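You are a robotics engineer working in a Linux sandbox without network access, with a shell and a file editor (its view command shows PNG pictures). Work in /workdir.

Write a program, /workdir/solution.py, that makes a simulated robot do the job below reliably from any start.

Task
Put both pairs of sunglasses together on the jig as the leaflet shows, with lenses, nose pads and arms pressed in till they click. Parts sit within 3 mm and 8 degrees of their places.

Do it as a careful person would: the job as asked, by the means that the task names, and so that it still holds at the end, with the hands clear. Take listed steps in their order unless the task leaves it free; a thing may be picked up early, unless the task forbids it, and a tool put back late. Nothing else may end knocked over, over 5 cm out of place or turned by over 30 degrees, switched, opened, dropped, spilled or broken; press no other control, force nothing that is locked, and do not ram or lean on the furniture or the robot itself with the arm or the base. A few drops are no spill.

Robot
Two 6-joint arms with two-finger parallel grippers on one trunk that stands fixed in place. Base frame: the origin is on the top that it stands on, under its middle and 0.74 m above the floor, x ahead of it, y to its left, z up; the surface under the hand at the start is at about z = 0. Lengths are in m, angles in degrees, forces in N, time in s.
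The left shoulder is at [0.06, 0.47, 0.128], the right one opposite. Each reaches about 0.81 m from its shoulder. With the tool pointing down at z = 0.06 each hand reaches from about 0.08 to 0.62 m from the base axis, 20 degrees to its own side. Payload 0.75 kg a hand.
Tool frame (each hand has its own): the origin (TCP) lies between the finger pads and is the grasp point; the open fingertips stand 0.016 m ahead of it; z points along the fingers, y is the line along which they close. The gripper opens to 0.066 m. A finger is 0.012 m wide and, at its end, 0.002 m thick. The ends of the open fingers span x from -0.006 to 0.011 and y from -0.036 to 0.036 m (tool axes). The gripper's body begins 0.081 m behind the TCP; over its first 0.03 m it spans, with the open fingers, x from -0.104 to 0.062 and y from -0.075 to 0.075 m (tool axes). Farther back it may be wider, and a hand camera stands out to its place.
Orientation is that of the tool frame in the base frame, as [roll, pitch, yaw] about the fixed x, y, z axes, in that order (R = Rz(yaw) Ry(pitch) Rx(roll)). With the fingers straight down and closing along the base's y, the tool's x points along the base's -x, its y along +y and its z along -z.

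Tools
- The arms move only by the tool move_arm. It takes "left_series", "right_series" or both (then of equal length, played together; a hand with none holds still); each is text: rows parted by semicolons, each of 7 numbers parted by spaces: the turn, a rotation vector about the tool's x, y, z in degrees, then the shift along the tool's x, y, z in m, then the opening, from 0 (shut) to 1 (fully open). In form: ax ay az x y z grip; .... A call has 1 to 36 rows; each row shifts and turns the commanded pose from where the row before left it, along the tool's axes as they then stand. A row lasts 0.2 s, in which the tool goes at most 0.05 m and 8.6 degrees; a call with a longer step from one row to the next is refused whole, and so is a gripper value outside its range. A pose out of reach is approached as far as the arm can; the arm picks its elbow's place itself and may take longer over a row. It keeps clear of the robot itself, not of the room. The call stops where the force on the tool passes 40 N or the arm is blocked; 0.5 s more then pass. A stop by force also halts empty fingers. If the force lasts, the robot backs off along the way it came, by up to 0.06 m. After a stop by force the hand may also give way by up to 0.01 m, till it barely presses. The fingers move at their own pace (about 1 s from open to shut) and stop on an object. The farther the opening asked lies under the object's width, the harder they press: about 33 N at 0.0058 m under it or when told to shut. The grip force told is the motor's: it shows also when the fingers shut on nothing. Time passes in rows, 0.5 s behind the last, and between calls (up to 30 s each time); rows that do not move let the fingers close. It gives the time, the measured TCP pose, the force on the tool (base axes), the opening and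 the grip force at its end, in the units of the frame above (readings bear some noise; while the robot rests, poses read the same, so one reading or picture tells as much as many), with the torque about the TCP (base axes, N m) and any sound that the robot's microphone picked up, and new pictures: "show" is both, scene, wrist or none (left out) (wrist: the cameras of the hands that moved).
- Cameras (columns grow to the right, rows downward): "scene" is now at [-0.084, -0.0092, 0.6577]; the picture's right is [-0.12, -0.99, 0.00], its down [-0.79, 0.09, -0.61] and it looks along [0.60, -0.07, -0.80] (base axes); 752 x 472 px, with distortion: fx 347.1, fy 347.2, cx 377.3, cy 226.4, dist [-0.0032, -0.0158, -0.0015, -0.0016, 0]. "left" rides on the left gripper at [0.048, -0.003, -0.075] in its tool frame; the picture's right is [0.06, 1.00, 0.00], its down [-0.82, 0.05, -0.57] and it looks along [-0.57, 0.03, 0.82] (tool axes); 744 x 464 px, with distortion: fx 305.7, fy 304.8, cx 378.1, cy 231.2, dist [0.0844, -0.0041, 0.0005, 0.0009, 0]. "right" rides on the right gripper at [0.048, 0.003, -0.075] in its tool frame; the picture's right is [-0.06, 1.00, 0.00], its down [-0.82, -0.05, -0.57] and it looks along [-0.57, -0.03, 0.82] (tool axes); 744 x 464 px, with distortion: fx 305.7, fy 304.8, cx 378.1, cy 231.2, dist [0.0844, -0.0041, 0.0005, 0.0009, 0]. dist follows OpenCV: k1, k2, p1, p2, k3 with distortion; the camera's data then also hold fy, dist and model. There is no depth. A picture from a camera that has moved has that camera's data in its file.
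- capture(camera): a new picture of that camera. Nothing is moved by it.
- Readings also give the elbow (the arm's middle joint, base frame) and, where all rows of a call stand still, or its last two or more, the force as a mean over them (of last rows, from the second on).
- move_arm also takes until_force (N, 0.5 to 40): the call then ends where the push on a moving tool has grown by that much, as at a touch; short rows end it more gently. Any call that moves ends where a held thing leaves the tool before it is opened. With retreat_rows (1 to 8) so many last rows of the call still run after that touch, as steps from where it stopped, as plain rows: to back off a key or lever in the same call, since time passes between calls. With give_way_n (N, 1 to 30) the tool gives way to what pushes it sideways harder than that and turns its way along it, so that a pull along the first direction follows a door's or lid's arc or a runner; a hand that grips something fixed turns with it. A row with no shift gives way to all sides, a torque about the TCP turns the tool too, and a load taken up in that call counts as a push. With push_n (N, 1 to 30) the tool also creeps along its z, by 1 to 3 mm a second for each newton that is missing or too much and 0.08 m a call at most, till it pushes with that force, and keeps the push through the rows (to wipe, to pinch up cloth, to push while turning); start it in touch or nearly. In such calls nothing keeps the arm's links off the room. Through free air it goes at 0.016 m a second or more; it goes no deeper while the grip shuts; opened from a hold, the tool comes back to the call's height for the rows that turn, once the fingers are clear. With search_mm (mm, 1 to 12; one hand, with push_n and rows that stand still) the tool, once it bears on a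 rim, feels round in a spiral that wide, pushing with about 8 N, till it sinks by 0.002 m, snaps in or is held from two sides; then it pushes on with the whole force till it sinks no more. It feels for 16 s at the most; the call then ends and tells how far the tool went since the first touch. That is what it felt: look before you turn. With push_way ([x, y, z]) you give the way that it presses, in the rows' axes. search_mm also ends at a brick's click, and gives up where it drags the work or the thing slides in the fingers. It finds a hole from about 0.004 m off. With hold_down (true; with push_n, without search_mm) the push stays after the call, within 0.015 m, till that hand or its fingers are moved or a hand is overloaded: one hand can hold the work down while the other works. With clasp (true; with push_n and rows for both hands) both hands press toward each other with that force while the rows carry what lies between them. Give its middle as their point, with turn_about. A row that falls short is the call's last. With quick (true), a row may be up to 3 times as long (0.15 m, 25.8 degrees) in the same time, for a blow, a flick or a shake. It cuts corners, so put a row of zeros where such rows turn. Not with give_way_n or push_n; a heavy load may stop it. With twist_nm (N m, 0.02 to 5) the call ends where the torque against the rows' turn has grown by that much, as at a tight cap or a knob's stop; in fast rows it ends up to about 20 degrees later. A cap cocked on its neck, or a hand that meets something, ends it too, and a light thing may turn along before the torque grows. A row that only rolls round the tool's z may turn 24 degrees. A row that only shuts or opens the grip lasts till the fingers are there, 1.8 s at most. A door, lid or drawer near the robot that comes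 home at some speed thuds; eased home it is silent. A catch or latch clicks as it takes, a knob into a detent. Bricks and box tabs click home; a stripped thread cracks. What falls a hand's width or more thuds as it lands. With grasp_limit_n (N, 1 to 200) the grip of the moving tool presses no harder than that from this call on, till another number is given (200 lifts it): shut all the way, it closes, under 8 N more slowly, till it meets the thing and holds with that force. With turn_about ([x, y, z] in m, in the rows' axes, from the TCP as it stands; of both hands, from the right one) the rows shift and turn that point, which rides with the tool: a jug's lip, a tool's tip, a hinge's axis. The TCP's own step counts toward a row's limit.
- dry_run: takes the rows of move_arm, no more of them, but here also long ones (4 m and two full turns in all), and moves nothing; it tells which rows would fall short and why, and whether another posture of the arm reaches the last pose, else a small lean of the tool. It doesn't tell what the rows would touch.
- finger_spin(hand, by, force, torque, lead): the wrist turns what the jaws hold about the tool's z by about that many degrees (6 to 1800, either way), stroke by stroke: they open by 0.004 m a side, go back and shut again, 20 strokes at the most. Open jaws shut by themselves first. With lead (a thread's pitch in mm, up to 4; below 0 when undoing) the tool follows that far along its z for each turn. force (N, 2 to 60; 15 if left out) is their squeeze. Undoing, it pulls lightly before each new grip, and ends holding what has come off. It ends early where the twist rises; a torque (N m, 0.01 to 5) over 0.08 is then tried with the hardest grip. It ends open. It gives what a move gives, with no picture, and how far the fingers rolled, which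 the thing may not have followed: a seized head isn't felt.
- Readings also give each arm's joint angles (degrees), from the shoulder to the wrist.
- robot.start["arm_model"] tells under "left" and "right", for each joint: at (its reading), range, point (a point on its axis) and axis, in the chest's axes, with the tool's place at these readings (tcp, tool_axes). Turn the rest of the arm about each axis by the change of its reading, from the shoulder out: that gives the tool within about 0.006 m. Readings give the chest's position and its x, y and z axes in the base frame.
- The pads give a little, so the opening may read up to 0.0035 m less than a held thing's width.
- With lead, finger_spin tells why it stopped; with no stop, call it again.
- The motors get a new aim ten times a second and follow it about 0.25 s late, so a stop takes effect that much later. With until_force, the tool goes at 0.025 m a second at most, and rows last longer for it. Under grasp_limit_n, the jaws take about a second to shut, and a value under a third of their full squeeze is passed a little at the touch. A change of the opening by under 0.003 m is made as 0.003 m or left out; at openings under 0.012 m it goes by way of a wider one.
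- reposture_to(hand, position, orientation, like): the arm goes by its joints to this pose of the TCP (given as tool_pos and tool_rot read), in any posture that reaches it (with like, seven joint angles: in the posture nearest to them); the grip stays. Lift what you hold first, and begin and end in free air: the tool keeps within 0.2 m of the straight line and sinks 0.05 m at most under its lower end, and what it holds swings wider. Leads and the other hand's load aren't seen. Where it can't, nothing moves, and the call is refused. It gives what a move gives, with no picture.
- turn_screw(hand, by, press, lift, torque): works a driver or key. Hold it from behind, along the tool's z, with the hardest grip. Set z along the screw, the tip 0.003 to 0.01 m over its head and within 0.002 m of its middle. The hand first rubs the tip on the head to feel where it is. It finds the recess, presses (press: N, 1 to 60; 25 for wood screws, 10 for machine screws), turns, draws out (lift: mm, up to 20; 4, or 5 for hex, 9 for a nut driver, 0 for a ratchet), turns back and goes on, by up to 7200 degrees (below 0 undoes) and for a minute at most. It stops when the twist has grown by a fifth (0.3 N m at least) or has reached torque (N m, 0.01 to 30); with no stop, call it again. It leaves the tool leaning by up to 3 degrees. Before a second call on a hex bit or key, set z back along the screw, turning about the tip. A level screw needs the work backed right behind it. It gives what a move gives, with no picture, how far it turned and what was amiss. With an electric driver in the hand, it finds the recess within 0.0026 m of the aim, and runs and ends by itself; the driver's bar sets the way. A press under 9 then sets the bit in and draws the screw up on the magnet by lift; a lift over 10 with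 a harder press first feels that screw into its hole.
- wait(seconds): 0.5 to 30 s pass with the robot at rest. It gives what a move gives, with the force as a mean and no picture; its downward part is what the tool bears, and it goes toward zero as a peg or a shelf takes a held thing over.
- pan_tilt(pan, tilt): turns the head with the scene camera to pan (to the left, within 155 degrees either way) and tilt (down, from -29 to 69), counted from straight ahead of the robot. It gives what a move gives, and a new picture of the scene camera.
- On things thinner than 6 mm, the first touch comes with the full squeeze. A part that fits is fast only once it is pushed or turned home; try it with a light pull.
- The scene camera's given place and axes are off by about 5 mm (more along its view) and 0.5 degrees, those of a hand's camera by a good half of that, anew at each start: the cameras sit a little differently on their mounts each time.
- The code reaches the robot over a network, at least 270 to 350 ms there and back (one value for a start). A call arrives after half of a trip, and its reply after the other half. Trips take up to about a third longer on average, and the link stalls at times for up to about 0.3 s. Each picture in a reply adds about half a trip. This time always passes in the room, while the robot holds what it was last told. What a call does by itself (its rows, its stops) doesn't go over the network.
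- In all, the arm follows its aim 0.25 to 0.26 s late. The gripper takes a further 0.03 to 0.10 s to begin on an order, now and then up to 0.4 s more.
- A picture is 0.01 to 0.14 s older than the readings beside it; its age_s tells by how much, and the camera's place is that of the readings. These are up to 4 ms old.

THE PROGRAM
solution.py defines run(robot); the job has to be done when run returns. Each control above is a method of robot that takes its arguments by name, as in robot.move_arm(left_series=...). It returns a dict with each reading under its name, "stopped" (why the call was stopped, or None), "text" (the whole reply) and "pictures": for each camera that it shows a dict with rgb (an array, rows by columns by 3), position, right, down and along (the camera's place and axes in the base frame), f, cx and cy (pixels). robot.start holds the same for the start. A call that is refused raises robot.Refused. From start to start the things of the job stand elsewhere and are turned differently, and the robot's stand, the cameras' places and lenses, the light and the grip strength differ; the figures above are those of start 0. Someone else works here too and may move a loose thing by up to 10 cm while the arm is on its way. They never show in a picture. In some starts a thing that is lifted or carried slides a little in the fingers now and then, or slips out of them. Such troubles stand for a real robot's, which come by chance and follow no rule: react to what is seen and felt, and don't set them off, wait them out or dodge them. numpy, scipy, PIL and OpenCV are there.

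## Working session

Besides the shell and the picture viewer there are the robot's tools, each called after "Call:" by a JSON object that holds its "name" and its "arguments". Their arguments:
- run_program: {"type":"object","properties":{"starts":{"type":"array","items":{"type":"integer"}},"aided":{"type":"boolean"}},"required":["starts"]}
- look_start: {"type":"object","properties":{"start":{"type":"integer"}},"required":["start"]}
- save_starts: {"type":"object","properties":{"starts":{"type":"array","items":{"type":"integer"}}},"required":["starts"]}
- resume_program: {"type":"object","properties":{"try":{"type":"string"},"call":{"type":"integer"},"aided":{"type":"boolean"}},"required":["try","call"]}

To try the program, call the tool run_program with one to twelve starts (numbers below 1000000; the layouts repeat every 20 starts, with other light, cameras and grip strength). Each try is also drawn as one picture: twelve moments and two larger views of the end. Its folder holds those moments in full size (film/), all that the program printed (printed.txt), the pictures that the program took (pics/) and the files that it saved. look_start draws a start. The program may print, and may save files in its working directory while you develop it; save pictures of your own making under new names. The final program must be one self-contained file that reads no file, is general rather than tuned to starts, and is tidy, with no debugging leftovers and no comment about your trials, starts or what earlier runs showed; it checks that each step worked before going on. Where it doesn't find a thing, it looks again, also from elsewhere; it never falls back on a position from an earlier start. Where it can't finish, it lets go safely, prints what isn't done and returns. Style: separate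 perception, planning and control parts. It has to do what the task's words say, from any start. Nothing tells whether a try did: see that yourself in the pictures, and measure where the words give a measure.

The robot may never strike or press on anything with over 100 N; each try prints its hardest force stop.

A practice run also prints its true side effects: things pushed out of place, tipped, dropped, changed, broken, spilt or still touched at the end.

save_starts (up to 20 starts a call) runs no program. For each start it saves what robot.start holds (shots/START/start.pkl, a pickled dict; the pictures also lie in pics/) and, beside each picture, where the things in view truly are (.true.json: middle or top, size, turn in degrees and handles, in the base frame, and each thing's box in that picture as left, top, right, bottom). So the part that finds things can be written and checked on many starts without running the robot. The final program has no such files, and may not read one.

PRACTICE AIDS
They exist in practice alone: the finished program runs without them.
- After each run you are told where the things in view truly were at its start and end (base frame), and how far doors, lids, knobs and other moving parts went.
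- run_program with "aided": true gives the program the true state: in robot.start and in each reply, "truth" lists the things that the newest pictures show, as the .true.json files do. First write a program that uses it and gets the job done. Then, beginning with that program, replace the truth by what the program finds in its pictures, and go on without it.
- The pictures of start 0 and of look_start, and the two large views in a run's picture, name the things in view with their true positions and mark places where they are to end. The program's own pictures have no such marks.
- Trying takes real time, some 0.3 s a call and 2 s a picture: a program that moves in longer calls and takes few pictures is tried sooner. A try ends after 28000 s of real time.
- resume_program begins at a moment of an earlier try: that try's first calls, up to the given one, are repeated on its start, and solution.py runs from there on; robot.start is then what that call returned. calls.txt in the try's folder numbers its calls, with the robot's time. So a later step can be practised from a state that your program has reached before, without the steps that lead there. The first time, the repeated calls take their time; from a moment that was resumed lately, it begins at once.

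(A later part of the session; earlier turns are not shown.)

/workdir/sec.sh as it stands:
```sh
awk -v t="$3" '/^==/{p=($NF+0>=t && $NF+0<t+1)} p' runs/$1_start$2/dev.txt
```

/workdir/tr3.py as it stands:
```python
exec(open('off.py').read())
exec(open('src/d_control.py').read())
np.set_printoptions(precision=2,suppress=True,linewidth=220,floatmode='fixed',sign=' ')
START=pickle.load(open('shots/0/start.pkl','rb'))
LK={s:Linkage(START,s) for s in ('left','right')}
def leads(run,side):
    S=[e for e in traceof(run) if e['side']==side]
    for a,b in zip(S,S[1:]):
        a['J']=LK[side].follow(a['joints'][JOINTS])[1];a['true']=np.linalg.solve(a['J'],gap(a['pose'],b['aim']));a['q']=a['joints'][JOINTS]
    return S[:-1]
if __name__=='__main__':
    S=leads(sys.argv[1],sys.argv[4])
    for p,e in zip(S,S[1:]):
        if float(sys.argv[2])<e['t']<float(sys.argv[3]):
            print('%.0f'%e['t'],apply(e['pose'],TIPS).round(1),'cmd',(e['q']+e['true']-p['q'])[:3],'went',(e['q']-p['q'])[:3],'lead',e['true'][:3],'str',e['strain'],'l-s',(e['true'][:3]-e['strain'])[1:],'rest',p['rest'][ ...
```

Call:
{"name": "run_program", "arguments": {"starts": [139,124,141,146,148,152], "aided": true}}

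```text
start 139: the program ran to its end; ended at 3775 s after 1887 calls; force stops 0; side effects: none; picture: runs/050_start139/film.png
truly, at the start (base frame, m): tortoiseshell sunglasses front middle [0.225, 0.271, 0.026], turned -62.0 degrees; coral sunglasses front middle [0.277, -0.401, 0.026], turned -65.0 degrees; green lens middle [0.257, 0.345, 0.023], turned -62.0 degrees; green lens middle [0.304, 0.257, 0.023], turned -62.0 degrees; orange nose pad middle [0.28, 0.301, 0.025], turned -62.0 degrees; tortoiseshell sunglasses arm middle [0.303, 0.353, 0.08], turned -62.0 degrees; tortoiseshell sunglasses arm middle [0.336, 0.291, 0.08], turned -62.0 degrees; blue lens middle [0.313, -0.329, 0.023], turned -65.0 degrees; blue lens middle [0.355, -0.419, 0.023], turned -65.0 degrees; white nose pad middle [0.333, -0.374, 0.025], turned -65.0 degrees; coral sunglasses arm middle [0.359, -0.323, 0.08], turned -65.0 degrees; coral sunglasses arm middle [0.389, -0.387, 0.08], turned -65.0 degrees; sunglasses jig middle [0.3, -0.05, 0.018], turned -90.0 degrees; tortoiseshell parts board middle [0.273, 0.297, 0.022], turned -62.0 degrees; leaflet middle [0.569, 0.038, 0.133], turned -97.0 degrees; coral parts board middle [0.327, -0.377, 0.022], turned -65.0 degrees
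truly, at the end (base frame, m): tortoiseshell sunglasses front middle [0.29, 0.03, 0.037], turned -83.0 degrees; coral sunglasses front middle [0.304, -0.138, 0.037], turned -90.0 degrees; green lens middle [0.286, 0.063, 0.037], turned 1.0 degrees; green lens middle [0.293, -0.003, 0.037], turned 88.0 degrees; orange nose pad middle [0.291, 0.311, 0.02], turned -44.0 degrees; tortoiseshell sunglasses arm middle [0.226, 0.34, 0.021], turned 163.0 degrees; tortoiseshell sunglasses arm middle [0.277, 0.26, 0.023], turned 118.0 degrees; blue lens middle [0.304, -0.104, 0.036], turned 79.0 degrees; blue lens middle [0.304, -0.171, 0.036], turned 103.0 degrees; white nose pad middle [0.31, -0.138, 0.042], turned -91.0 degrees; coral sunglasses arm middle [0.312, -0.072, 0.105], turned -90.0 degrees; coral sunglasses arm middle [0.388, -0.156, 0.021], turned -47.0 degrees; coral parts board middle [0.324, -0.379, 0.022], turned -64.0 degrees; tortoiseshell parts board middle [0.274, 0.295, 0.022], turned -63.0 degrees; succulent middle [0.6, 0.45, 0.053], turned -75.0 degrees; camera middle [0.61, -0.52, 0.044], turned -75.0 degrees
The tortoiseshell pair: the lens could not be fitted.
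The tortoiseshell pair: the lens could not be fitted.
The tortoiseshell pair: the nose pad could not be fitted.
The tortoiseshell pair: the arm could not be fitted.
The tortoiseshell pair: the arm could not be fitted.
The coral pair: the jig is nowhere to be seen.
The coral pair: the arm could not be fitted.
Not done: a tortoiseshell lens is not fitted; a tortoiseshell lens is not fitted; a tortoiseshell nose pad is not fitted; a tortoiseshell arm is not fitted; a tortoiseshell arm is not fitted; a coral arm is not fitted; the tortoiseshell pair was not seen to sit in its nest; the coral pair was not seen to sit in its nest.

start 124: the program ran to its end; ended at 2458 s after 1408 calls; force stops 0; side effects: none; picture: runs/050_start124/film.png
truly, at the start (base frame, m): tortoiseshell sunglasses front middle [0.104, 0.225, 0.026], turned -89.0 degrees; coral sunglasses front middle [0.258, -0.427, 0.026], turned -86.0 degrees; green lens middle [0.166, 0.276, 0.023], turned -89.0 degrees; green lens middle [0.168, 0.176, 0.023], turned -89.0 degrees; orange nose pad middle [0.166, 0.226, 0.025], turned -89.0 degrees; tortoiseshell sunglasses arm middle [0.211, 0.261, 0.08], turned -89.0 degrees; tortoiseshell sunglasses arm middle [0.211, 0.191, 0.08], turned -89.0 degrees; blue lens middle [0.317, -0.373, 0.023], turned -86.0 degrees; blue lens middle [0.324, -0.472, 0.023], turned -86.0 degrees; white nose pad middle [0.32, -0.423, 0.025], turned -86.0 degrees; coral sunglasses arm middle [0.362, -0.384, 0.08], turned -86.0 degrees; coral sunglasses arm middle [0.367, -0.454, 0.08], turned -86.0 degrees; sunglasses jig middle [0.2, -0.1, 0.018], turned -90.0 degrees; leaflet middle [0.469, -0.03, 0.133], turned -78.0 degrees; tortoiseshell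 parts board middle [0.159, 0.225, 0.022], turned -89.0 degrees; succulent middle [0.5, 0.4, 0.053], turned -75.0 degrees
truly, at the end (base frame, m): tortoiseshell sunglasses front middle [0.21, -0.014, 0.037], turned -94.0 degrees; coral sunglasses front middle [0.197, -0.186, 0.037], turned -90.0 degrees; green lens middle [0.212, 0.019, 0.035], turned 75.0 degrees; green lens middle [0.208, -0.048, 0.036], turned 97.0 degrees; orange nose pad middle [0.217, -0.015, 0.041], turned -93.0 degrees; tortoiseshell sunglasses arm middle [0.146, 0.222, 0.032], turned 118.0 degrees; tortoiseshell sunglasses arm middle [0.197, 0.193, 0.1], turned -90.0 degrees; blue lens middle [0.197, -0.153, 0.036], turned 77.0 degrees; blue lens middle [0.197, -0.22, 0.036], turned 102.0 degrees; white nose pad middle [0.202, -0.186, 0.043], turned -90.0 degrees; coral sunglasses arm middle [0.193, -0.121, 0.105], turned -88.0 degrees; coral sunglasses arm middle [0.193, -0.252, 0.105], turned -87.0 degrees; coral parts board middle [0.311, -0.423, 0.022], turned -86.0 degrees; succulent middle [0.5, 0.4, 0.053], turned -75.0 degrees; tortoiseshell parts board middle [0.157, 0.224, 0.022], turned -89.0 degrees; camera middle [0.51, -0.57, 0.044], turned -75.0 degrees
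The tortoiseshell pair: the front does not sit in its nest.
The tortoiseshell pair: the arm could not be fitted.
The tortoiseshell pair: the arm could not be fitted.
The coral pair: the front does not sit in its nest.
The tortoiseshell pair: the front does not sit in its nest.
Not done: a tortoiseshell arm is not fitted; a tortoiseshell arm is not fitted; the tortoiseshell pair was not seen to sit in its nest; the coral pair was not seen to sit in its nest.

start 141: the program ran to its end; ended at 2070 s after 1006 calls; force stops 0; side effects: none; picture: runs/050_start141/film.png
truly, at the start (base frame, m): tortoiseshell sunglasses front middle [0.191, 0.323, 0.026], turned -90.0 degrees; coral sunglasses front middle [0.206, -0.249, 0.026], turned -102.0 degrees; green lens middle [0.253, 0.374, 0.023], turned -90.0 degrees; green lens middle [0.254, 0.274, 0.023], turned -90.0 degrees; orange nose pad middle [0.253, 0.324, 0.025], turned -90.0 degrees; tortoiseshell sunglasses arm middle [0.298, 0.359, 0.08], turned -90.0 degrees; tortoiseshell sunglasses arm middle [0.298, 0.289, 0.08], turned -90.0 degrees; blue lens middle [0.278, -0.213, 0.023], turned -102.0 degrees; blue lens middle [0.257, -0.311, 0.023], turned -102.0 degrees; white nose pad middle [0.267, -0.262, 0.025], turned -102.0 degrees; coral sunglasses arm middle [0.318, -0.237, 0.08], turned -102.0 degrees; coral sunglasses arm middle [0.303, -0.306, 0.08], turned -102.0 degrees; tortoiseshell parts board middle [0.246, 0.324, 0.022], turned -90.0 degrees; coral parts board middle [0.26, -0.26, 0.022], turned -102.0 degrees; camera middle [0.66, -0.42, 0.044], turned -75.0 degrees; sunglasses jig middle [0.35, 0.05, 0.018], turned -90.0 degrees
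truly, at the end (base frame, m): tortoiseshell sunglasses front middle [0.372, 0.135, 0.034], turned -95.0 degrees; coral sunglasses front middle [0.35, -0.034, 0.036], turned -90.0 degrees; green lens middle [0.423, 0.161, 0.001], turned 74.0 degrees; green lens middle [0.417, 0.097, 0.011], turned -170.0 degrees; orange nose pad middle [0.397, 0.133, 0.028], turned -97.0 degrees; tortoiseshell sunglasses arm middle [0.419, 0.372, 0.003], turned 0.0 degrees; tortoiseshell sunglasses arm middle [0.212, 0.288, 0.016], turned -92.0 degrees; blue lens middle [0.35, -0.001, 0.034], turned 78.0 degrees; blue lens middle [0.35, -0.068, 0.034], turned 101.0 degrees; white nose pad middle [0.356, -0.034, 0.041], turned -89.0 degrees; coral sunglasses arm middle [0.352, 0.031, 0.103], turned -90.0 degrees; coral sunglasses arm middle [0.352, -0.1, 0.103], turned -88.0 degrees; tortoiseshell parts board middle [0.244, 0.325, 0.022], turned -89.0 degrees; coral parts board middle [0.259, -0.263, 0.022], turned -103.0 degrees
The tortoiseshell pair: the lens cannot be reached.
The tortoiseshell pair: the lens cannot be reached.
The tortoiseshell pair: the nose pad cannot be reached.
The tortoiseshell pair: the arm could not be fitted.
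The tortoiseshell pair: the arm could not be fitted.
Not done: a tortoiseshell lens is not fitted; a tortoiseshell lens is not fitted; a tortoiseshell nose pad is not fitted; a tortoiseshell arm is not fitted; a tortoiseshell arm is not fitted; the tortoiseshell pair was not seen to sit in its nest.

start 146: the program ran to its end; ended at 1849 s after 1053 calls; force stops 4, the hardest at 41 N; side effects: none; picture: runs/050_start146/film.png
truly, at the start (base frame, m): tortoiseshell sunglasses front middle [0.31, 0.257, 0.026], turned -98.0 degrees; coral sunglasses front middle [0.321, -0.46, 0.026], turned -66.0 degrees; green lens middle [0.38, 0.297, 0.023], turned -98.0 degrees; green lens middle [0.365, 0.198, 0.023], turned -98.0 degrees; orange nose pad middle [0.372, 0.248, 0.025], turned -98.0 degrees; tortoiseshell sunglasses arm middle [0.421, 0.276, 0.08], turned -98.0 degrees; tortoiseshell sunglasses arm middle [0.411, 0.206, 0.08], turned -98.0 degrees; blue lens middle [0.358, -0.389, 0.023], turned -66.0 degrees; blue lens middle [0.399, -0.48, 0.023], turned -66.0 degrees; white nose pad middle [0.378, -0.434, 0.025], turned -66.0 degrees; coral sunglasses arm middle [0.405, -0.384, 0.08], turned -66.0 degrees; coral sunglasses arm middle [0.433, -0.448, 0.08], turned -66.0 degrees; sunglasses jig middle [0.35, -0.1, 0.018], turned -90.0 degrees; tortoiseshell parts board middle [0.365, 0.249, 0.022], turned -98.0 degrees; leaflet middle [0.635, 0.019, 0.133], turned -84.0 degrees; coral parts board middle [0.371, -0.438, 0.022], turned -66.0 degrees
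truly, at the end (base frame, m): tortoiseshell sunglasses front middle [0.349, -0.014, 0.036], turned -90.0 degrees; coral sunglasses front middle [0.357, -0.188, 0.038], turned -86.0 degrees; green lens middle [0.38, 0.297, 0.023], turned -98.0 degrees; green lens middle [0.35, -0.048, 0.036], turned 97.0 degrees; orange nose pad middle [0.372, 0.248, 0.025], turned -98.0 degrees; tortoiseshell sunglasses arm middle [0.421, 0.276, 0.08], turned -98.0 degrees; tortoiseshell sunglasses arm middle [0.411, 0.206, 0.08], turned -98.0 degrees; blue lens middle [0.355, -0.155, 0.038], turned 82.0 degrees; blue lens middle [0.359, -0.222, 0.036], turned 106.0 degrees; white nose pad middle [0.363, -0.188, 0.042], turned -87.0 degrees; coral sunglasses arm middle [0.365, -0.124, 0.106], turned -84.0 degrees; coral sunglasses arm middle [0.375, -0.254, 0.103], turned -86.0 degrees; coral parts board middle [0.37, -0.439, 0.022], turned -66.0 degrees; tortoiseshell parts board middle [0.365, 0.249, 0.022], turned -98.0 degrees; sunglasses jig middle [0.35, -0.1, 0.018], turned -90.0 degrees; succulent middle [0.65, 0.4, 0.053], turned -75.0 degrees
The tortoiseshell pair: the lens could not be fitted.
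The tortoiseshell pair: the lens could not be fitted.
The tortoiseshell pair: the nose pad cannot be reached.
The tortoiseshell pair: the arm cannot be reached.
The tortoiseshell pair: the arm cannot be reached.
The coral pair: the front does not sit in its nest.
The coral pair: the front does not sit in its nest.
Not done: a tortoiseshell lens is not fitted; a tortoiseshell lens is not fitted; a tortoiseshell nose pad is not fitted; a tortoiseshell arm is not fitted; a tortoiseshell arm is not fitted; the tortoiseshell pair was not seen to sit in its nest; the coral pair was not seen to sit in its nest.

start 148: the program ran to its end; ended at 2177 s after 1100 calls; force stops 0; side effects: none; picture: runs/050_start148/film.png
truly, at the start (base frame, m): tortoiseshell sunglasses front middle [0.34, 0.211, 0.026], turned -52.0 degrees; coral sunglasses front middle [0.208, -0.409, 0.026], turned -97.0 degrees; green lens middle [0.359, 0.289, 0.023], turned -52.0 degrees; green lens middle [0.421, 0.211, 0.023], turned -52.0 degrees; orange nose pad middle [0.39, 0.25, 0.025], turned -52.0 degrees; tortoiseshell sunglasses arm middle [0.403, 0.305, 0.08], turned -52.0 degrees; tortoiseshell sunglasses arm middle [0.446, 0.249, 0.08], turned -52.0 degrees; blue lens middle [0.276, -0.367, 0.023], turned -97.0 degrees; blue lens middle [0.264, -0.466, 0.023], turned -97.0 degrees; white nose pad middle [0.27, -0.417, 0.025], turned -97.0 degrees; coral sunglasses arm middle [0.318, -0.387, 0.08], turned -97.0 degrees; coral sunglasses arm middle [0.31, -0.457, 0.08], turned -97.0 degrees; sunglasses jig middle [0.35, -0.1, 0.018], turned -90.0 degrees; tortoiseshell parts board middle [0.384, 0.245, 0.022], turned -52.0 degrees; leaflet middle [0.543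, -0.132, 0.133], turned -91.0 degrees; coral parts board middle [0.262, -0.416, 0.022], turned -97.0 degrees
truly, at the end (base frame, m): tortoiseshell sunglasses front middle [0.375, -0.015, 0.033], turned -90.0 degrees; coral sunglasses front middle [0.351, -0.192, 0.04], turned -91.0 degrees; green lens middle [0.376, 0.019, 0.033], turned -118.0 degrees; green lens middle [0.423, -0.044, 0.001], turned 98.0 degrees; orange nose pad middle [0.373, -0.017, 0.038], turned -70.0 degrees; tortoiseshell sunglasses arm middle [0.389, 0.304, 0.1], turned -52.0 degrees; tortoiseshell sunglasses arm middle [0.444, 0.252, 0.106], turned -53.0 degrees; blue lens middle [0.352, -0.159, 0.038], turned 75.0 degrees; blue lens middle [0.35, -0.226, 0.039], turned 101.0 degrees; white nose pad middle [0.357, -0.192, 0.044], turned -91.0 degrees; coral sunglasses arm middle [0.36, -0.127, 0.107], turned -91.0 degrees; coral sunglasses arm middle [0.357, -0.258, 0.107], turned -90.0 degrees; coral parts board middle [0.264, -0.414, 0.022], turned -96.0 degrees; tortoiseshell parts board middle [0.383, 0.246, 0.022], turned -51.0 degrees; sunglasses jig middle [0.35, -0.1, 0.018], turned -90.0 degrees; succulent middle [0.65, 0.4, 0.053], turned -75.0 degrees
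The tortoiseshell pair: the lens cannot be reached.
The tortoiseshell pair: the lens could not be fitted.
The tortoiseshell pair: the nose pad cannot be reached.
The tortoiseshell pair: the arm could not be fitted.
The tortoiseshell pair: the arm could not be fitted.
The coral pair: the jig is nowhere to be seen.
Not done: a tortoiseshell lens is not fitted; a tortoiseshell lens is not fitted; a tortoiseshell nose pad is not fitted; a tortoiseshell arm is not fitted; a tortoiseshell arm is not fitted; the tortoiseshell pair was not seen to sit in its nest; the coral pair was not seen to sit in its nest.

start 152: the program ran to its end; ended at 3653 s after 1922 calls; force stops 0; side effects: none; picture: runs/050_start152/film.png
truly, at the start (base frame, m): tortoiseshell sunglasses front middle [0.199, 0.218, 0.026], turned -67.0 degrees; coral sunglasses front middle [0.23, -0.448, 0.026], turned -65.0 degrees; green lens middle [0.238, 0.289, 0.023], turned -67.0 degrees; green lens middle [0.277, 0.197, 0.023], turned -67.0 degrees; orange nose pad middle [0.257, 0.243, 0.025], turned -67.0 degrees; tortoiseshell sunglasses arm middle [0.284, 0.292, 0.08], turned -67.0 degrees; tortoiseshell sunglasses arm middle [0.312, 0.228, 0.08], turned -67.0 degrees; blue lens middle [0.266, -0.376, 0.023], turned -65.0 degrees; blue lens middle [0.308, -0.467, 0.023], turned -65.0 degrees; white nose pad middle [0.286, -0.422, 0.025], turned -65.0 degrees; coral sunglasses arm middle [0.312, -0.371, 0.08], turned -65.0 degrees; coral sunglasses arm middle [0.342, -0.435, 0.08], turned -65.0 degrees; sunglasses jig middle [0.25, -0.1, 0.018], turned -90.0 degrees; tortoiseshell parts board middle [0.25, 0.24, 0.022], turned -67.0 degrees; leaflet middle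 [0.548, -0.035, 0.133], turned -88.0 degrees; succulent middle [0.55, 0.4, 0.053], turned -75.0 degrees
truly, at the end (base frame, m): tortoiseshell sunglasses front middle [0.239, -0.014, 0.037], turned -108.0 degrees; coral sunglasses front middle [0.271, -0.185, 0.034], turned -92.0 degrees; green lens middle [0.248, 0.022, 0.036], turned -74.0 degrees; green lens middle [0.229, -0.045, 0.038], turned 46.0 degrees; orange nose pad middle [0.253, 0.245, 0.025], turned -72.0 degrees; tortoiseshell sunglasses arm middle [0.283, 0.285, 0.099], turned -66.0 degrees; tortoiseshell sunglasses arm middle [0.312, 0.23, 0.106], turned -66.0 degrees; blue lens middle [0.272, -0.152, 0.033], turned 77.0 degrees; blue lens middle [0.27, -0.218, 0.034], turned 100.0 degrees; white nose pad middle [0.278, -0.185, 0.037], turned -91.0 degrees; coral sunglasses arm middle [0.301, -0.12, 0.095], turned -91.0 degrees; coral sunglasses arm middle [0.341, -0.434, 0.106], turned -65.0 degrees; coral parts board middle [0.279, -0.425, 0.022], turned -65.0 degrees; tortoiseshell parts board middle [0.251, 0.241, 0.022], turned -66.0 degrees; succulent middle [0.55, 0.4, 0.053], turned -75.0 degrees; camera middle [0.56, -0.57, 0.044], turned -75.0 degrees
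The tortoiseshell pair: the lens could not be fitted.
The tortoiseshell pair: the lens could not be fitted.
The tortoiseshell pair: the nose pad could not be fitted.
The tortoiseshell pair: the arm could not be fitted.
The tortoiseshell pair: the arm could not be fitted.
The coral pair: the arm could not be fitted.
The coral pair: the jig is nowhere to be seen.
The tortoiseshell pair: the jig is nowhere to be seen.
Not done: a tortoiseshell lens is not fitted; a tortoiseshell lens is not fitted; a tortoiseshell nose pad is not fitted; a tortoiseshell arm is not fitted; a tortoiseshell arm is not fitted; a coral arm is not fitted; the tortoiseshell pair was not seen to sit in its nest; the coral pair was not seen to sit in its nest.
```

```bash
cd /workdir; python rep.py 050 330 | cut -c1-330 | head -70
```

```text
runs/050_start124
   t-front@4 <PERTURB [-4.04 -0.57  0.  ] -1.089935390> laid <PERTURBED [-2.43 -0.75  1.34 -0.52 -3.25> mounted
   t-lens@251 laid snap mounted <reseat> mounted
   t-nose@417 o(-0.9,-0.2,2.2) snap mounted <reseat> mounted <reseat> mounted <reseat> mounted <reseat> mounted <reseat> mounted
   t-arm@723 o(-0.9,-0.9,4.2) <the jig is not where it was> S(3.3,4) <the jig is not where it was> S(3.7,1) S(4.4,1) <the jig is not where it was> <the jig is not where it was> <the jig is not where it was>
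   t-arm@1095 S(1.9,2) <the jig is not where it was> S(0.4,1) o(1.3,0.0,4.5) o(1.0,-0.8,6.2) o(0.9,0.2,2.9) <the arm gives way> <the jig is not where it was> S(7.9,10) S(1.9,3) S(5.8,4) <the jig is not where it was> S(3.8,3) S(4.0,0) <the jig is not where it was>
   c-lens@1742 laid snap laid mounted
   c-arm@1969 o(-1.2,-2.3,2.1) snap <PERTURB [-1.68  3.41  0.  ]> mounted <reseat> mounted
   c-arm@2224 <astray> S(0.6,1) o(-0.8,-0.9,2.6) snap <PERTURB [-1.62 -3.1   0.  ]> mounted
   t-nose@1560 <the jig is not where it was>
runs/050_start139
   t-front@4 <PERTURB [2.36 3.73 0.  ] -2.436949354823> laid <PERTURBED [ 2.12  5.15  3.87  0.01 -0.42> mounted
   t-lens@121 laid laid laid laid laid laid laid laid laid laid laid laid laid laid laid loose <the lens is not where it was> laid loose <the fingers missed the lens> <the fingers missed the lens> <the fingers missed the lens> <the fingers missed the lens>
   t-lens@894 laid laid laid laid laid laid laid loose <the fingers missed the lens> laid laid laid laid laid laid laid loose <the fingers missed the lens> !1664.8 stopped in row 2 (left hand): the held thing left the tool; the commanded pose i <the held thing left the tool; the comman> <the fingers missed the lens> <the fingers
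   t-nose@1794 <the jig is not where it was> <the jig is not where it was> S(2.9,0) <the jig is not where it was> <the jig is not where it was> <the jig is not where it was> S(2.3,11)
   t-arm@2037 <the jig is not where it was> S(5.5,3) S(8.5,1) <the jig is not where it was> <the jig is not where it was> S(5.6,2) <the jig is not where it was> S(1.0,1) <the jig is not where it was>
   t-arm@2267 S(4.6,1) <the jig is not where it was> <the jig is not where it was> <the jig is not where it was> S(8.9,4) S(3.4,0) <the jig is not where it was> S(2.9,1) <the jig is not where it was> S(3.8,2)
   c-arm@2969 S(0.3,1) S(4.6,0) o(0.1,0.6,3.1) snap <PERTURB [1.47 5.64 0.  ]> mounted <the jig is not where it was> <the jig is not where it was>
   c-arm@3235 <the jig is not where it was> o(0.2,-1.4,6.4) o(-0.0,-1.9,1.6) S(2.8,3) laid <the arm is not at its place> <the arm is not where it was> <the arm is not where it was> <the arm is not where it was>
   t-front@2510 <the jig is not where it was> <the jig is not where it was>
runs/050_start141
   t-front@3 <PERTURB [ 4.76 -2.73  0.  ] 1.7642935710> laid <PERTURBED [ 6.82 -2.41  2.99  0.06  7.41> mounted
   t-lens@103 laid laid <the lens gives way> laid loose <the lens is not where it was> loose laid loose
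   t-lens@420 laid loose
   t-nose@501 o(2.1,0.1,2.4) laid loose <the nose pad is not where it was> <the nose pad is not where it was> <the nose pad is not where it was> loose
   t-arm@686 o(0.8,-0.4,3.6) <the arm gives way> <the jig is not where it was> S(4.6,2) <the jig is not where it was> S(4.5,3) S(1.9,1) <the jig is not where it was> <the jig is not where it was>
   t-arm@990 S(4.4,2) <the jig is not where it was> S(3.3,3) <the jig is not where it was> S(2.9,3) <the jig is not where it was> S(3.3,4) <the jig is not where it was> <the jig is not where it was>
   c-arm@1741 S(2.4,0) o(0.6,-0.3,1.4) snap <PERTURB [-0.98  3.12  0.  ]> mounted
   c-arm@1861 o(-1.6,-1.8,1.4) snap <PERTURB [-1.88 -2.81  0.  ]> mounted <reseat> mounted
   t-front@1291
runs/050_start146
   t-front@4 <PERTURB [-2.92  4.93  0.  ] -1.109442326> laid <PERTURBED [ 1.19  3.49  3.48  0.42 -0.22> mounted
   t-lens@152 laid laid laid laid laid laid laid laid laid loose <the fingers missed the lens> <the fingers missed the lens> <there is no way to a pose> !616.4 None ['left hand out of reach, approached as far as the arm can: row 5 (row 5: th <there is no way to a pose> !625.6 None ['left hand out of reach, approached as far as t
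   t-lens@636 <there is no way to a pose> !643.4 None ['left hand out of reach, approached as far as the arm can: row 5 (row 5: th <there is no way to a pose> !652.2 None ['left hand out of reach, approached as far as the arm can: row 5 (row 5: th <there is no way to a pose> !660.2 None ['left hand out of reach, approached as fa
   t-nose@677 <there is no way to a pose> !684.1 None ['left hand out of reach, approached as far as the arm can: row 5 (row 5: th <there is no way to a pose> !692.1 None ['left hand out of reach, approached as far as the arm can: row 5 (row 5: th <there is no way to a pose> !699.5 None ['left hand out of reach, approached as fa
   t-arm@707 <there is no way to a pose> !714.9 None ['left hand out of reach, approached as far as the arm can: row 6 (row 6: th <there is no way to a pose> !722.9 None ['left hand out of reach, approached as far as the arm can: row 5 (row 5: th !729.8 None ['left hand out of reach, approached as far as the arm can: row 6 (row 
   t-arm@730 <there is no way to a pose> !737.3 None ['left hand out of reach, approached as far as the arm can: row 5 (row 5: th <there is no way to a pose> !745.2 None ['left hand out of reach, approached as far as the arm can: row 5 (row 5: th <there is no way to a pose> !753.3 None ['left hand out of reach, approached as far
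   c-front@9 <astray> <the front does not come to rest over its> <astray> !975.8 stopped in row 4 (right hand): the force on the tool passed its limit at 40 N (th <the force on the tool passed its limit a> !993.6 stopped in row 3 (right hand): the force on the tool passed its limit at 40 N (th <the force on the tool passed its l
   c-lens@1228 !1276.4 stopped in row 12 (right hand): the force on the tool passed its limit at 41 N ( <the force on the tool passed its limit a> laid snap mounted
   c-arm@1438 S(2.0,2) o(0.3,-1.5,2.1) snap <PERTURB [ 3.91 -1.54  0.  ]> mounted
   c-arm@1586 <astray> S(2.6,4) o(-1.1,-0.9,1.4) snap <PERTURB [-1.64 -2.58  0.  ]> mounted <the jig is not where it was> <the jig is not where it was>
   t-front@781 <there is no way to a pose>
runs/050_start148
   t-front@4 <PERTURB [ 4.49 -2.04  0.  ] 1.5640059425> laid <PERTURBED [ 8.62 -1.49  1.81  0.1   7.39> mounted
   t-lens@130 laid laid laid loose <the lens is not where it was> <astray> <there is no way to a pose>
   t-lens@311 <the jig is not where it was> laid loose <the fingers missed the lens> <the fingers missed the lens> <the fingers missed the lens> <the fingers missed the lens>
   t-nose@652 o(-0.2,1.2,2.0) laid loose o(0.4,0.2,1.2) laid loose
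   t-arm@829 <the jig is not where it was> <astray> <the jig is not where it was> <astray> S(0.4,1) <the jig is not where it was> <the jig is not where it was> <the jig is not where it was>
   t-arm@1081 <the jig is not where it was> <astray> <the jig is not where it was> <astray> <the jig is not where it was> <astray> <the jig is not where it was> S(3.9,4) <the jig is not where it was>
   c-nose@1648 o(-0.1,0.8,3.8) o(1.3,-0.6,3.4) snap mounted
   c-arm@1785 o(-0.2,-1.0,2.0) snap <PERTURB [ 1.77 -5.3   0.  ]> mounted <reseat> mounted
   c-arm@1964 <astray> o(-1.0,-1.6,1.9) snap <PERTURB [-1.22 -5.65  0.  ]> mounted <reseat> <the jig is not where it was>
   t-front@1302
runs/050_start152
   t-front@4 <PERTURB [-3.82  3.54  0.  ] 1.4700298449> laid <PERTURBED [-3.88  1.38  2.47 -0.05 -0.31> mounted
   t-lens@133 laid laid laid laid laid laid laid laid laid laid laid laid laid laid laid loose <the fingers missed the lens> <the fingers missed the lens> <the lens is not where it was> <astray> loose <astray> <the fingers missed the lens> <the fingers missed the lens>
   t-lens@853 laid laid laid laid laid laid laid laid laid laid laid loose laid laid laid laid laid laid laid laid laid loose
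   t-nose@1542 o(0.1,-0.2,5.8) o(0.5,-0.7,6.0) o(0.3,-0.4,5.8) o(1.2,-0.4,5.8) o(-0.4,-2.1,3.1) o(2.0,0.3,5.8) <the jig is not where it was> <the jig is not where it was> o(0.4,-0.7,5.6) <the jig is not where it was> o(0.4,-0.2,5.7) <the jig is not where it was> o(0.0,-0.6,5.7) <the jig is not where it was>
   t-arm@2165 <the jig is not where it was> <the jig is not where it was> <the jig is not where it was> <the jig is not where it was> <astray> <the jig is not where it was>
   t-arm@2392 <the jig is not where it was> <the jig is not where it was> <the jig is not where it was> <the jig is not where it was> <the jig is not where it was>
   c-lens@2843 <astray> S(0.2,2) laid snap mounted
   c-nose@2957 o(-0.4,-1.4,4.5) o(-0.9,-0.1,4.3) o(-0.7,-0.5,3.5) o(-0.1,-0.5,1.8) snap mounted
   c-arm@3132 S(0.5,1) o(-0.0,-1.0,2.1) snap <PERTURB [4.78 2.13 0.  ]> mounted <the jig is not where it was> <the jig is not where it was> <the jig is not where it was> <the jig is not where it was> <the jig is not where it was>
   c-arm@3442 o(1.6,-0.1,5.7) <the arm has strayed from its place> <the jig is not where it was>
   t-front@2621 <the jig is not where it was>
```

```bash
cd /workdir; sh sec.sh 050 124 417 | grep -v "slide\|held\| jig " | tail -62 | cut -c1-150; python tr3.py 050_start124 560 590 left | cut -c1-200 | head -30
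```

```text
   49 bare   0.66  55 [ -2.41   1.94 -10.53   0.59   0.63  -0.15]
   49 seat   0.37 121 [ 1.7   0.05  0.65  0.08 -0.03 -2.03]
   seat False 0.7
   50 bare   0.67 289 [-1.84 -0.82  0.27 -1.14  7.9  -0.38]
   50 seat   0.77 258 [-4.43  0.19  1.24 -0.05 -0.06  0.16]
   seat True 4.5
reseat
   51 bare   0.84 114 [ 0.81  0.04 -0.08 -1.38  2.62 -0.44]
   51 seat   0.64 327 [-2.93 -0.89  1.26  0.46 -0.34  0.17]
   52 bare   0.83  74 [ 0.48  0.41 -4.18 -0.28  4.05 -0.43]
   52 seat   0.50 181 [-3.28 -2.45  0.23 -0.04 -0.03 -0.34]
   settle 1 2s [-0.09  0.28] 1.22 [-0.39 -0.22  0.08] [-0.38  0.06] low 0.9 elbow 81.9
   sink [ 3.72  2.49  0.21 -0.28]
   -> mounted 587.5
   53 bare   0.84  75 [-1.64  0.47 -1.33 -0.62  8.72  0.07]
   53 seat   0.52 180 [-3.67 -0.61  0.55  0.61 -0.1  -0.22]
   seat False 3.2
   54 bare   0.65 254 [-1.3  -0.58 -0.52 -0.17  6.41 -0.13]
   54 seat   0.75 250 [-3.75  0.4   1.13 -0.03 -0.03 -0.09]
   seat True 3.8
reseat
   55 bare   0.87 160 [ 0.31 -0.51 -0.56 -0.6   3.93 -0.48]
   55 seat   0.58 256 [-3.73  0.28  1.47  0.35 -0.35  0.  ]
   56 bare   0.86 113 [ 2.17 -0.08 -2.47  0.02  3.06  0.03]
   56 seat   0.58 236 [-3.93  0.36  1.58  0.6  -0.42  0.1 ]
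   settle 1 2s [0.04 1.03] 1.29 [-0.24 -0.2   0.09] [-0.59  0.4 ] low 1.0 elbow 58.0
   sink [ 3.79 -0.18]
   -> mounted 627.4
   57 bare   0.91 109 [ 2.2   0.22 -2.31 -0.13  3.15 -0.08]
   57 seat   0.49 183 [-4.02 -0.02  1.31  0.24 -0.2   1.07]
   seat False 3.8
   58 bare   0.73 264 [ 0.94 -0.3  -1.1  -0.68  1.82 -1.29]
   58 seat   0.62 202 [-4.3   0.16  1.08 -0.01 -0.12  0.06]
   seat True 4.3
reseat
   59 bare   0.88  91 [ 1.41  0.1  -2.28 -0.53  3.11 -0.17]
   59 seat   0.59 258 [-3.57 -0.73  1.38  0.21 -0.16 -0.24]
   60 bare   0.75  62 [-0.   -0.36  1.02 -0.67  1.2   0.09]
   60 seat   0.79 233 [-0.56 -0.01 -0.16  0.32  0.06 -0.2 ]
   settle 1 2s [0.1  1.16] 2.70 [0.11 0.17 0.4 ] [-0.53  0.28] low 2.4 elbow 82.3
   sink [5.2  4.99 4.7  3.71 1.04 0.96 0.96]
   -> mounted 665.0
   61 bare   0.70  56 [ 0.4  -2.    1.73  1.04 -0.04 -0.22]
   61 seat   0.46 154 [-1.38  3.68 -0.83 -0.08  0.09  1.54]
   seat False 0.7
   62 bare   0.68 276 [-1.42 -0.74  0.46 -1.04  6.44 -0.28]
   62 seat   0.77 251 [-3.67  0.23  1.12 -0.07 -0.07 -0.03]
   seat True 3.7
reseat
   63 bare   0.85 159 [ 0.52 -0.57 -0.81 -0.71  3.68 -0.49]
   63 seat   0.61 267 [-3.69  0.37  1.49  0.36 -0.34 -0.05]
   64 bare   0.85  88 [ 2.06 -0.05 -2.48 -0.    3.13 -0.02]
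   64 seat   0.54 193 [-4.21  0.33  1.64  0.39 -0.17  0.71]
   settle 1 2s [0.19 0.3 ] 1.95 [-0.11 -0.17  0.2 ] [-0.52  0.36] low 1.7 elbow 55.9
   sink [4.45 2.55 0.19 0.09 0.09]
   -> mounted 709.1
   65 bare   0.95 118 [ 1.86 -0.09 -2.23 -0.13  3.29 -0.  ]
   65 seat   0.49 175 [-3.61  0.15  0.31 -0.55  0.06 -0.58]
   seat False 3.8
   66 bare   0.74 256 [ 0.71 -0.28 -1.   -0.61  1.93 -1.22]
   66 seat   0.61 198 [-4.29  0.11  1.07 -0.01 -0.11 -0.04]
   seat True 4.3
561 [ 201.90   17.70   75.20] cmd [-2.57  3.36  5.67] went [-2.50  3.10  5.10] lead [-0.07  0.26  0.57] str [-0.06  0.74  0.45] l-s [-0.48  0.12] rest [-0.09 -0.24]
562 [ 201.30   17.90   74.30] cmd [-0.09  0.23  0.55] went [ 0.00  0.00  0.10] lead [-0.09  0.23  0.45] str [-0.07  0.60  0.44] l-s [-0.37  0.01] rest [-0.07 -0.24]
565 [ 201.50   18.20   73.70] cmd [-0.03  0.19  0.50] went [ 0.00  0.00  0.10] lead [-0.03  0.19  0.40] str [ 0.10  0.51  0.35] l-s [-0.32  0.05] rest [-0.26 -0.07]
567 [ 201.70   14.50   47.30] cmd [ 0.09  2.57  2.24] went [ 0.00  2.30  1.60] lead [ 0.09  0.27  0.64] str [ 0.05  0.70  0.58] l-s [-0.43  0.06] rest [-0.29 -0.05]
569 [ 201.60   15.10   42.00] cmd [-0.00  0.69 -0.00] went [ 0.00  0.60  0.00] lead [-0.00  0.09 -0.00] str [ 0.04  0.58 -0.21] l-s [-0.50  0.21] rest [-0.29 -0.02]
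571 [ 201.70   13.80   40.80] cmd [-0.02  0.52 -0.09] went [ 0.00  0.20 -0.10] lead [-0.02  0.32  0.01] str [ 0.00  0.59  0.10] l-s [-0.27 -0.09] rest [-0.34  0.01]
572 [ 202.20   14.10   38.50] cmd [ 0.00  0.32  0.12] went [ 0.00  0.20  0.00] lead [ 0.00  0.12  0.12] str [-0.03  0.46 -0.02] l-s [-0.34  0.13] rest [-0.38  0.06]
574 [ 202.20   14.10   38.00] cmd [ 0.02  0.49  0.08] went [ 0.00  0.10  0.00] lead [ 0.02  0.39  0.08] str [ 0.00  1.52  0.11] l-s [-1.13 -0.02] rest [-0.35  0.02]
576 [ 203.90   12.80   38.60] cmd [-0.59  0.42 -0.71] went [-0.20  0.30 -0.60] lead [-0.39  0.12 -0.11] str [-0.32  0.85 -0.35] l-s [-0.73  0.24] rest [-0.35  0.05]
577 [ 204.50   13.10   38.20] cmd [-0.39 -0.04  1.10] went [-0.10  0.00  0.10] lead [-0.29 -0.04  1.00] str [-0.26  1.01  0.87] l-s [-1.05  0.13] rest [-0.55  0.03]
579 [ 204.50   13.20   38.20] cmd [-0.31 -0.05  0.91] went [ 0.00  0.00  0.00] lead [-0.31 -0.05  0.91] str [-0.24  1.06  0.80] l-s [-1.11  0.11] rest [-0.60  0.09]
581 [ 204.50   13.20   38.20] cmd [-0.31 -0.17  0.95] went [ 0.00  0.00  0.00] lead [-0.31 -0.17  0.95] str [-0.22  1.00  0.75] l-s [-1.17  0.20] rest [-0.71  0.10]
582 [ 204.50   13.10   38.10] cmd [-0.35 -0.23  0.90] went [ 0.00 -0.10  0.20] lead [-0.35 -0.13  0.70] str [-0.22  1.20  1.41] l-s [-1.32 -0.71] rest [-0.81  0.10]
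584 [ 204.50   13.20   38.20] cmd [-0.33 -0.35  0.74] went [ 0.00  0.00  0.00] lead [-0.33 -0.35  0.74] str [-0.16  0.38  0.88] l-s [-0.73 -0.14] rest [-0.90  0.13]
585 [ 204.40   13.60   38.50] cmd [ 0.04 -1.03 -0.06] went [ 0.10 -0.10  0.00] lead [-0.06 -0.93 -0.06] str [ 0.07 -0.48 -0.24] l-s [-0.45  0.17] rest [-1.01 -0.08]
588 [ 201.60    9.70   74.00] cmd [ 0.52 -3.75 -3.57] went [ 0.40 -2.00 -3.70] lead [ 0.12 -1.75  0.13] str [ 0.10 -1.36 -0.69] l-s [-0.38  0.82] rest [-0.94 -0.10]
589 [ 201.30    9.50   74.70] cmd [ 0.09 -1.70 -0.06] went [ 0.00 -0.10 -0.10] lead [ 0.09 -1.60  0.04] str [ 0.12 -1.24 -0.50] l-s [-0.36  0.53] rest [-0.94 -0.10]
```

```bash
cd /workdir; sh sec.sh 050 146 152 | tail -42 | cut -c1-330; python tr3.py 050_start146 595 630 left | cut -c1-100 | head -30; sh sec.sh 050 124 1742 | grep -v "slide\|held\| jig " | tail -22 | cut -c1-150
```

```text
   -> laid 477.6
   27 jig    0.89 139 [-0.67  1.02 -1.    0.11 -0.5  -0.05]
   27 front  0.59  56 [ 1.6   2.96  0.05  0.04 -0.   -1.4 ]
   27 placed 0.94  51 [-0.82 -2.77  1.8  -0.24 -0.49  0.92]
   -> loose 478.9
   margin 20 [  0.    -1.25  16.26 122.05 122.05 -10.68]
   28 jig    0.63 479 [ 2.53  0.73  0.28  0.1  -0.9   0.3 ]
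   28 loose  0.80  73 [ 1.33  3.17  3.98  1.55 -0.55  3.6 ]
   slide [-0.89  1.21  1.73] [-0.2  -0.35  0.22]
   29 loose  0.91  85 [-1.42 -0.39 -0.2  -0.58  1.6   0.7 ]
   slide [ 1.17 -0.92  0.42] [ 0.6   0.31 -0.04]
   settle 0 0s [-1.15  0.88] 0.42 [-0.35  1.52  0.91] [-0.61  0.15] low 3.4 elbow 44.8
   slide [ 2.62 -1.27  0.93] [ 0.3   0.3  -0.14]
   settle 3 7s [-0.75  1.81] 1.19 [0.38 0.25 0.4 ] [-0.7   0.49] low 1.5 elbow 45.4
   30 loose  0.81  74 [-0.04 -1.89 -3.34 -3.01 -0.36 -0.97]
   settle 9 19s [0.28 0.05] 0.62 [ 0.1  -0.23 -0.41] [-0.68  0.74] low -1.0 elbow 51.4
   grip 0.0 [-0.98  0.13 -0.23  0.05 -0.29 -0.45] [-0.78 -0.54 -3.32 -0.08  0.1   0.1 ]
tortoiseshell lens: the fingers missed the lens
   slide [-1.07 -1.73  0.47] [0.1 0.  0.3]
   margin 20 [ -0.32  -1.21  16.26 137.65 105.62 -12.04]
   31 jig    0.61 481 [ 0.13 -0.92 -0.36  0.15  0.66 -0.12]
   31 loose  0.82  82 [ 3.49  2.7   7.28  5.71 -1.77 -0.06]
   slide [-3.17 -0.17 -7.94] [-0.3  -0.54  0.22]
   32 loose  0.89  84 [-1.5  -1.65 -0.94 -0.5   0.76  1.42]
   slide [-0.89  2.11 -2.29] [-0.68 -0.24  0.03]
   settle 5 10s [-1.32  0.74] 14.19 [ 1.91  1.09 -0.12] [-1.05 -0.16] low -2.9 elbow 37.4
   slide [-0.76  3.66 -0.38] [-0.58 -0.28  0.05]
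   settle 3 8s [-0.42 -0.53] -0.05 [-0.2  -0.06  0.27] [-1.09 -0.17] low 0.2 elbow 37.2
   33 loose  0.80  77 [-0.35 -1.1  -1.75 -0.13  1.38 -0.94]
   settle 13 25s [-0.29 -0.18] 0.05 [-0.15 -0.01  0.05] [-1.24 -0.37] low -2.3 elbow 34.6
   grip 0.0 [-0.53  0.73 -0.09 -0.05  0.05  0.05] [-0.85  0.63 -3.43 -0.1  -0.1  -0.  ]
tortoiseshell lens: the fingers missed the lens
   slide [ 2.14 -1.56 22.21] [1.23 0.82 0.26]
   margin 20 [   0.      7.14   14.63  120.95 -120.95   12.71]
tortoiseshell lens: there is no way to a pose
!! 616.4 None ['left hand out of reach, approached as far as the arm can: row 5 (row 5: the arm is stretched; short by 0.009 m and 0.0 degrees)']
   margin 20 [   2.46    9.19   13.17   98.29 -128.09   19.11]
tortoiseshell lens: there is no way to a pose
!! 625.6 None ['left hand out of reach, approached as far as the arm can: row 5 (row 5: the arm is stretched; short by 0.008 m and 0.0 degrees)']
   margin 20 [ -0.     1.54  16.23 116.4  116.4  -20.53]
tortoiseshell lens: there is no way to a pose
!! 634.9 None ['left hand out of reach, approached as far as the arm can: row 4 (row 4: the arm is stretched; short by 0.009 m and 0.0 degrees)']
596 [352.20 -47.00  39.10] cmd [ 0.01 -1.19  0.18] went [ 0.00 -0.10  0.00] lead [ 0.01 -1.09  0.18]
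597 [352.30 -46.90  36.70] cmd [ 0.01 -0.22 -0.71] went [ 0.00  0.30 -0.10] lead [ 0.01 -0.52 -0.61]
599 [352.60 -47.70  36.80] cmd [-0.01 -1.40 -0.06] went [ 0.00  0.00  0.00] lead [-0.01 -1.40 -0.06]
601 [353.10 -48.30  40.30] cmd [ 0.00 -1.23 -0.23] went [ 0.00  0.30 -1.10] lead [ 0.00 -1.53  0.87]
602 [353.60 -50.10  39.30] cmd [-0.00 -1.46  0.14] went [ 0.00  0.00  0.20] lead [-0.00 -1.46 -0.06]
604 [353.30 -49.70  35.50] cmd [-0.01 -1.58 -0.03] went [ 0.00 -0.10  0.70] lead [-0.01 -1.48 -0.73]
607 [356.60 -45.60 107.40] cmd [ -0.45   1.98 -19.13] went [ -0.40   2.60 -18.70] lead [-0.05 -0.62 
608 [356.60 -45.90 105.80] cmd [-0.02 -1.85  0.56] went [ 0.00  0.40 -0.70] lead [-0.02 -2.25  1.26]
612 [357.60 -47.20 111.30] cmd [-0.11 -0.48 -1.82] went [-0.10 -0.10 -0.70] lead [-0.01 -0.38 -1.12]
613 [358.20 -48.70 104.80] cmd [-0.01 -0.40 -1.17] went [ 0.00  0.10  1.00] lead [-0.01 -0.50 -2.17]
616 [356.80 -44.80 105.50] cmd [ 0.00  0.00 -0.10] went [ 0.00  0.00 -0.10] lead [-0.00 -0.00  0.00]
618 [357.60 -45.60 112.50] cmd [ 0.02 -0.27 -2.53] went [ 0.00  0.00 -1.40] lead [ 0.02 -0.27 -1.13]
621 [357.00 -44.90 101.70] cmd [-0.02 -2.02  0.97] went [ 0.00 -0.30  2.60] lead [-0.02 -1.72 -1.63]
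623 [357.50 -45.40 113.80] cmd [-0.12 -1.00 -3.05] went [-0.10 -0.10 -2.10] lead [-0.02 -0.90 -0.95]
626 [355.80 -41.60 116.80] cmd [ 0.00 -0.10 -0.40] went [ 0.00 -0.10 -0.40] lead [-0.00 -0.00  0.00]
627 [356.40 -41.80 110.70] cmd [ 0.04 -1.74  0.76] went [ 0.00  0.20  0.80] lead [ 0.04 -1.94 -0.04]
  163 front  0.80 294 [-0.   -0.07 -0.03  0.1   0.08  0.36]
  163 placed 1.00  80 [ 0.03 -0.16  2.24 -0.25  0.56  0.05]
   settle 1 2s [-0.48 -1.04] 3.25 [-0.3  -0.08 -0.07] [0.04 0.06] low 3.0 elbow 118.5
   sink [5.75 4.77 2.69 2.2  1.61 1.61 1.61]
   push 4 [1.11 1.27 4.83] [-0.91 -3.58  2.69]
   push 8 [1.32 1.58 4.84] [-0.64 -2.    3.72]
   push 12 [1.41 1.71 4.74] [-0.66 -2.49  5.9 ]
   push 16 [1.4  1.71 4.64] [-1.51 -3.98  7.31]
   push 20 [1.52 1.83 4.44] [-0.89 -2.37 11.03]
   push 24 [1.41 1.56 4.22] [-1.43 -3.72 14.91]
   push 28 [1.38 1.53 4.23] [-0.58 -1.52 16.85]
   push 32 [1.37 1.57 4.02] [-1.36 -3.13 21.24]
!! 1851.8 None ['heard: snap']
   -> laid 1854.1
  164 front  0.87 124 [-0.06 -0.03 -0.01  0.07 -0.02  0.15]
  164 placed 1.00  56 [ 0.1  -0.25  2.11 -0.03 -0.17  0.95]
   settle 1 2s [-0.86 -0.49] 2.80 [ 0.  -0.   0.1] [-0.04 -0.01] low 2.5 elbow 118.5
   sink [5.3  5.1  4.5  4.   2.13 0.45 0.35 0.45]
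   -> mounted 1876.9
  165 bare   0.85  66 [-0.18 -0.06  0.18  0.06  0.17  0.07]
  165 seat   0.78 157 [-0.11  0.32 -0.5   0.12  0.01 -0.1 ]
   seat True 0.4
```

```bash
cd /workdir; for r in 049 050; do echo $r; for d in runs/${r}*; do awk '/^==/{k=substr($2,1,1) substr($3,1,1)} /^!!.*snap/{s=1} /push/{if(s){gsub(/[\[\]]/," ");printf "%s:%s/%.0f ",k,$2,$NF;s=0}} /->/{if(s){printf "%s:late ",k;s=0}}' $d/dev.txt; echo; done; done; grep -h "placed" runs/050_start1{24,39,41,48,52}/dev.txt | tail -0; for d in runs/050*; do awk '/^==/{k=$2 $3} k=="corallens" && /placed|grip/' $d/dev.txt | cut -c1-90; done
```

```text
049
tl:24/18 tl:24/20 tn:16/13 ta:16/13 ta:16/14 cl:28/22 cl:28/20 cn:20/16 ca:16/15 ca:20/15 
tl:24/21 tl:24/19 tn:20/18 ta:16/16 ta:16/14 cl:24/18 cl:24/19 cn:20/15 ca:16/16 ca:16/15 
tl:28/22 tl:28/22 tn:20/16 ta:16/14 ta:16/15 cl:28/21 cl:32/19 cn:24/18 ca:16/14 ca:24/14 
tl:24/17 tl:24/17 tn:12/14 ta:20/16 ta:16/14 cl:32/22 cl:28/22 cn:16/15 ca:16/12 ca:20/15 
tl:20/19 tl:24/19 tn:16/17 ta:16/14 ta:16/14 cl:24/19 cl:28/19 cn:24/18 ca:16/14 ca:20/17 
tl:28/20 tl:28/19 tn:20/14 ta:16/14 ta:24/16 cl:24/18 cl:24/20 cn:16/13 ca:16/14 ca:16/15 
tl:24/19 tl:24/20 tn:20/15 ta:20/16 ta:16/14 cl:32/21 cl:32/21 cn:20/14 ca:16/14 ca:24/15 
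tl:24/19 tl:24/18 tn:16/13 ta:16/14 ta:16/15 cl:24/17 cn:16/14 ca:12/12 ca:20/14 
050
tl:28/19 tl:20/17 tn:16/14 cl:24/18 cl:late cn:12/11 ca:16/14 ca:16/15 
cl:24/19 cl:24/18 cn:16/15 ca:16/14 
cl:24/19 cl:24/19 cn:16/13 ca:16/14 ca:16/16 
cl:28/19 cl:24/21 cn:16/17 ca:12/11 ca:20/14 
cl:24/19 cl:24/19 cn:16/14 ca:16/14 ca:20/16 
cl:28/22 cl:28/18 cn:16/15 ca:16/13 
   grip 44.2 [-0.47  0.07  0.04  0.27  0.1   0.02] [0. 0. 0. 0. 0. 0.]
  154 placed 1.00  80 [ 0.11  0.38  2.72  0.31  0.66 -0.98]
   grip 44.2 [ 0.23  0.52 -0.09 -0.29  0.38  0.88] [ 0.52 -0.33  0.13  0.1   0.2  -0.01]
  163 placed 1.00  80 [ 0.03 -0.16  2.24 -0.25  0.56  0.05]
  164 placed 1.00  56 [ 0.1  -0.25  2.11 -0.03 -0.17  0.95]
   grip 44.1 [ 0.3   0.65  0.37  0.4  -0.14  0.3 ] [ 0.08 -0.08 -0.08  0.    0.    0.  ]
  179 placed 0.99  79 [ 0.06 -0.09  2.29 -0.27  0.19  0.  ]
   grip 44.3 [-0.01  0.14 -0.26 -0.3   0.22  0.59] [-0.25  0.16  0.06 -0.08 -0.11  0.39]
  188 placed 1.00  80 [ 0.23 -0.22  2.16  0.04 -0.33  0.93]
   grip 44.2 [ 0.49 -0.17 -0.16 -0.06  0.06 -0.54] [ 0.4   0.13 -0.03 -0.1   0.1  -0.  ]
  134 placed 1.00  80 [ 0.12  0.21  1.56 -0.41  0.21 -0.01]
   grip 44.2 [ 0.72  0.01 -0.08 -0.1   0.45  0.08] [-0.37  0.18  0.01 -0.2  -0.11  0.38]
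  144 placed 1.00  80 [0.25 0.13 1.29 0.1  0.32 0.03]
   grip 44.2 [-0.1  -0.24 -0.01  0.25  0.11 -0.2 ] [-0.35 -0.54  0.04  0.12 -0.11 -0.59]
   69 placed 1.00  80 [ 0.21 -0.37  1.87 -0.55  0.52 -0.02]
   grip 44.2 [ 0.03  1.7  -0.6  -0.94 -0.9   0.58] [ 0.11 -0.08  0.02  0.    0.    0.  ]
   81 placed 1.00  80 [ 0.2  -0.02  1.58  0.21  0.23  0.02]
   grip 44.2 [ 0.73 -0.02 -0.22  0.22 -0.7   1.33] [-0.01  0.1   0.    0.   -0.1  -0.  ]
  135 placed 1.00  80 [ 0.33  0.27  2.3  -0.34  0.26 -0.01]
   grip 44.2 [-0.14  0.18 -0.39 -0.02 -0.12 -0.16] [-0.05  0.13 -0.01 -0.03 -0.    0.1 ]
  144 placed 1.00  80 [ 0.17 -0.15  2.19  0.1   0.6  -0.9 ]
   grip 44.2 [ 0.11 -0.33  0.05  0.06 -0.35  0.44] [-0.16 -0.12 -0.03  0.1  -0.   -0.  ]
  202 placed 1.00  80 [ 0.2   0.32  2.26 -0.26  0.51 -0.51]
   grip 44.2 [-0.1   0.22  0.28 -0.17  0.02  0.3 ] [0. 0. 0. 0. 0. 0.]
  211 placed 1.00  80 [ 0.09 -0.24  2.1   0.15  0.5  -0.44]
```

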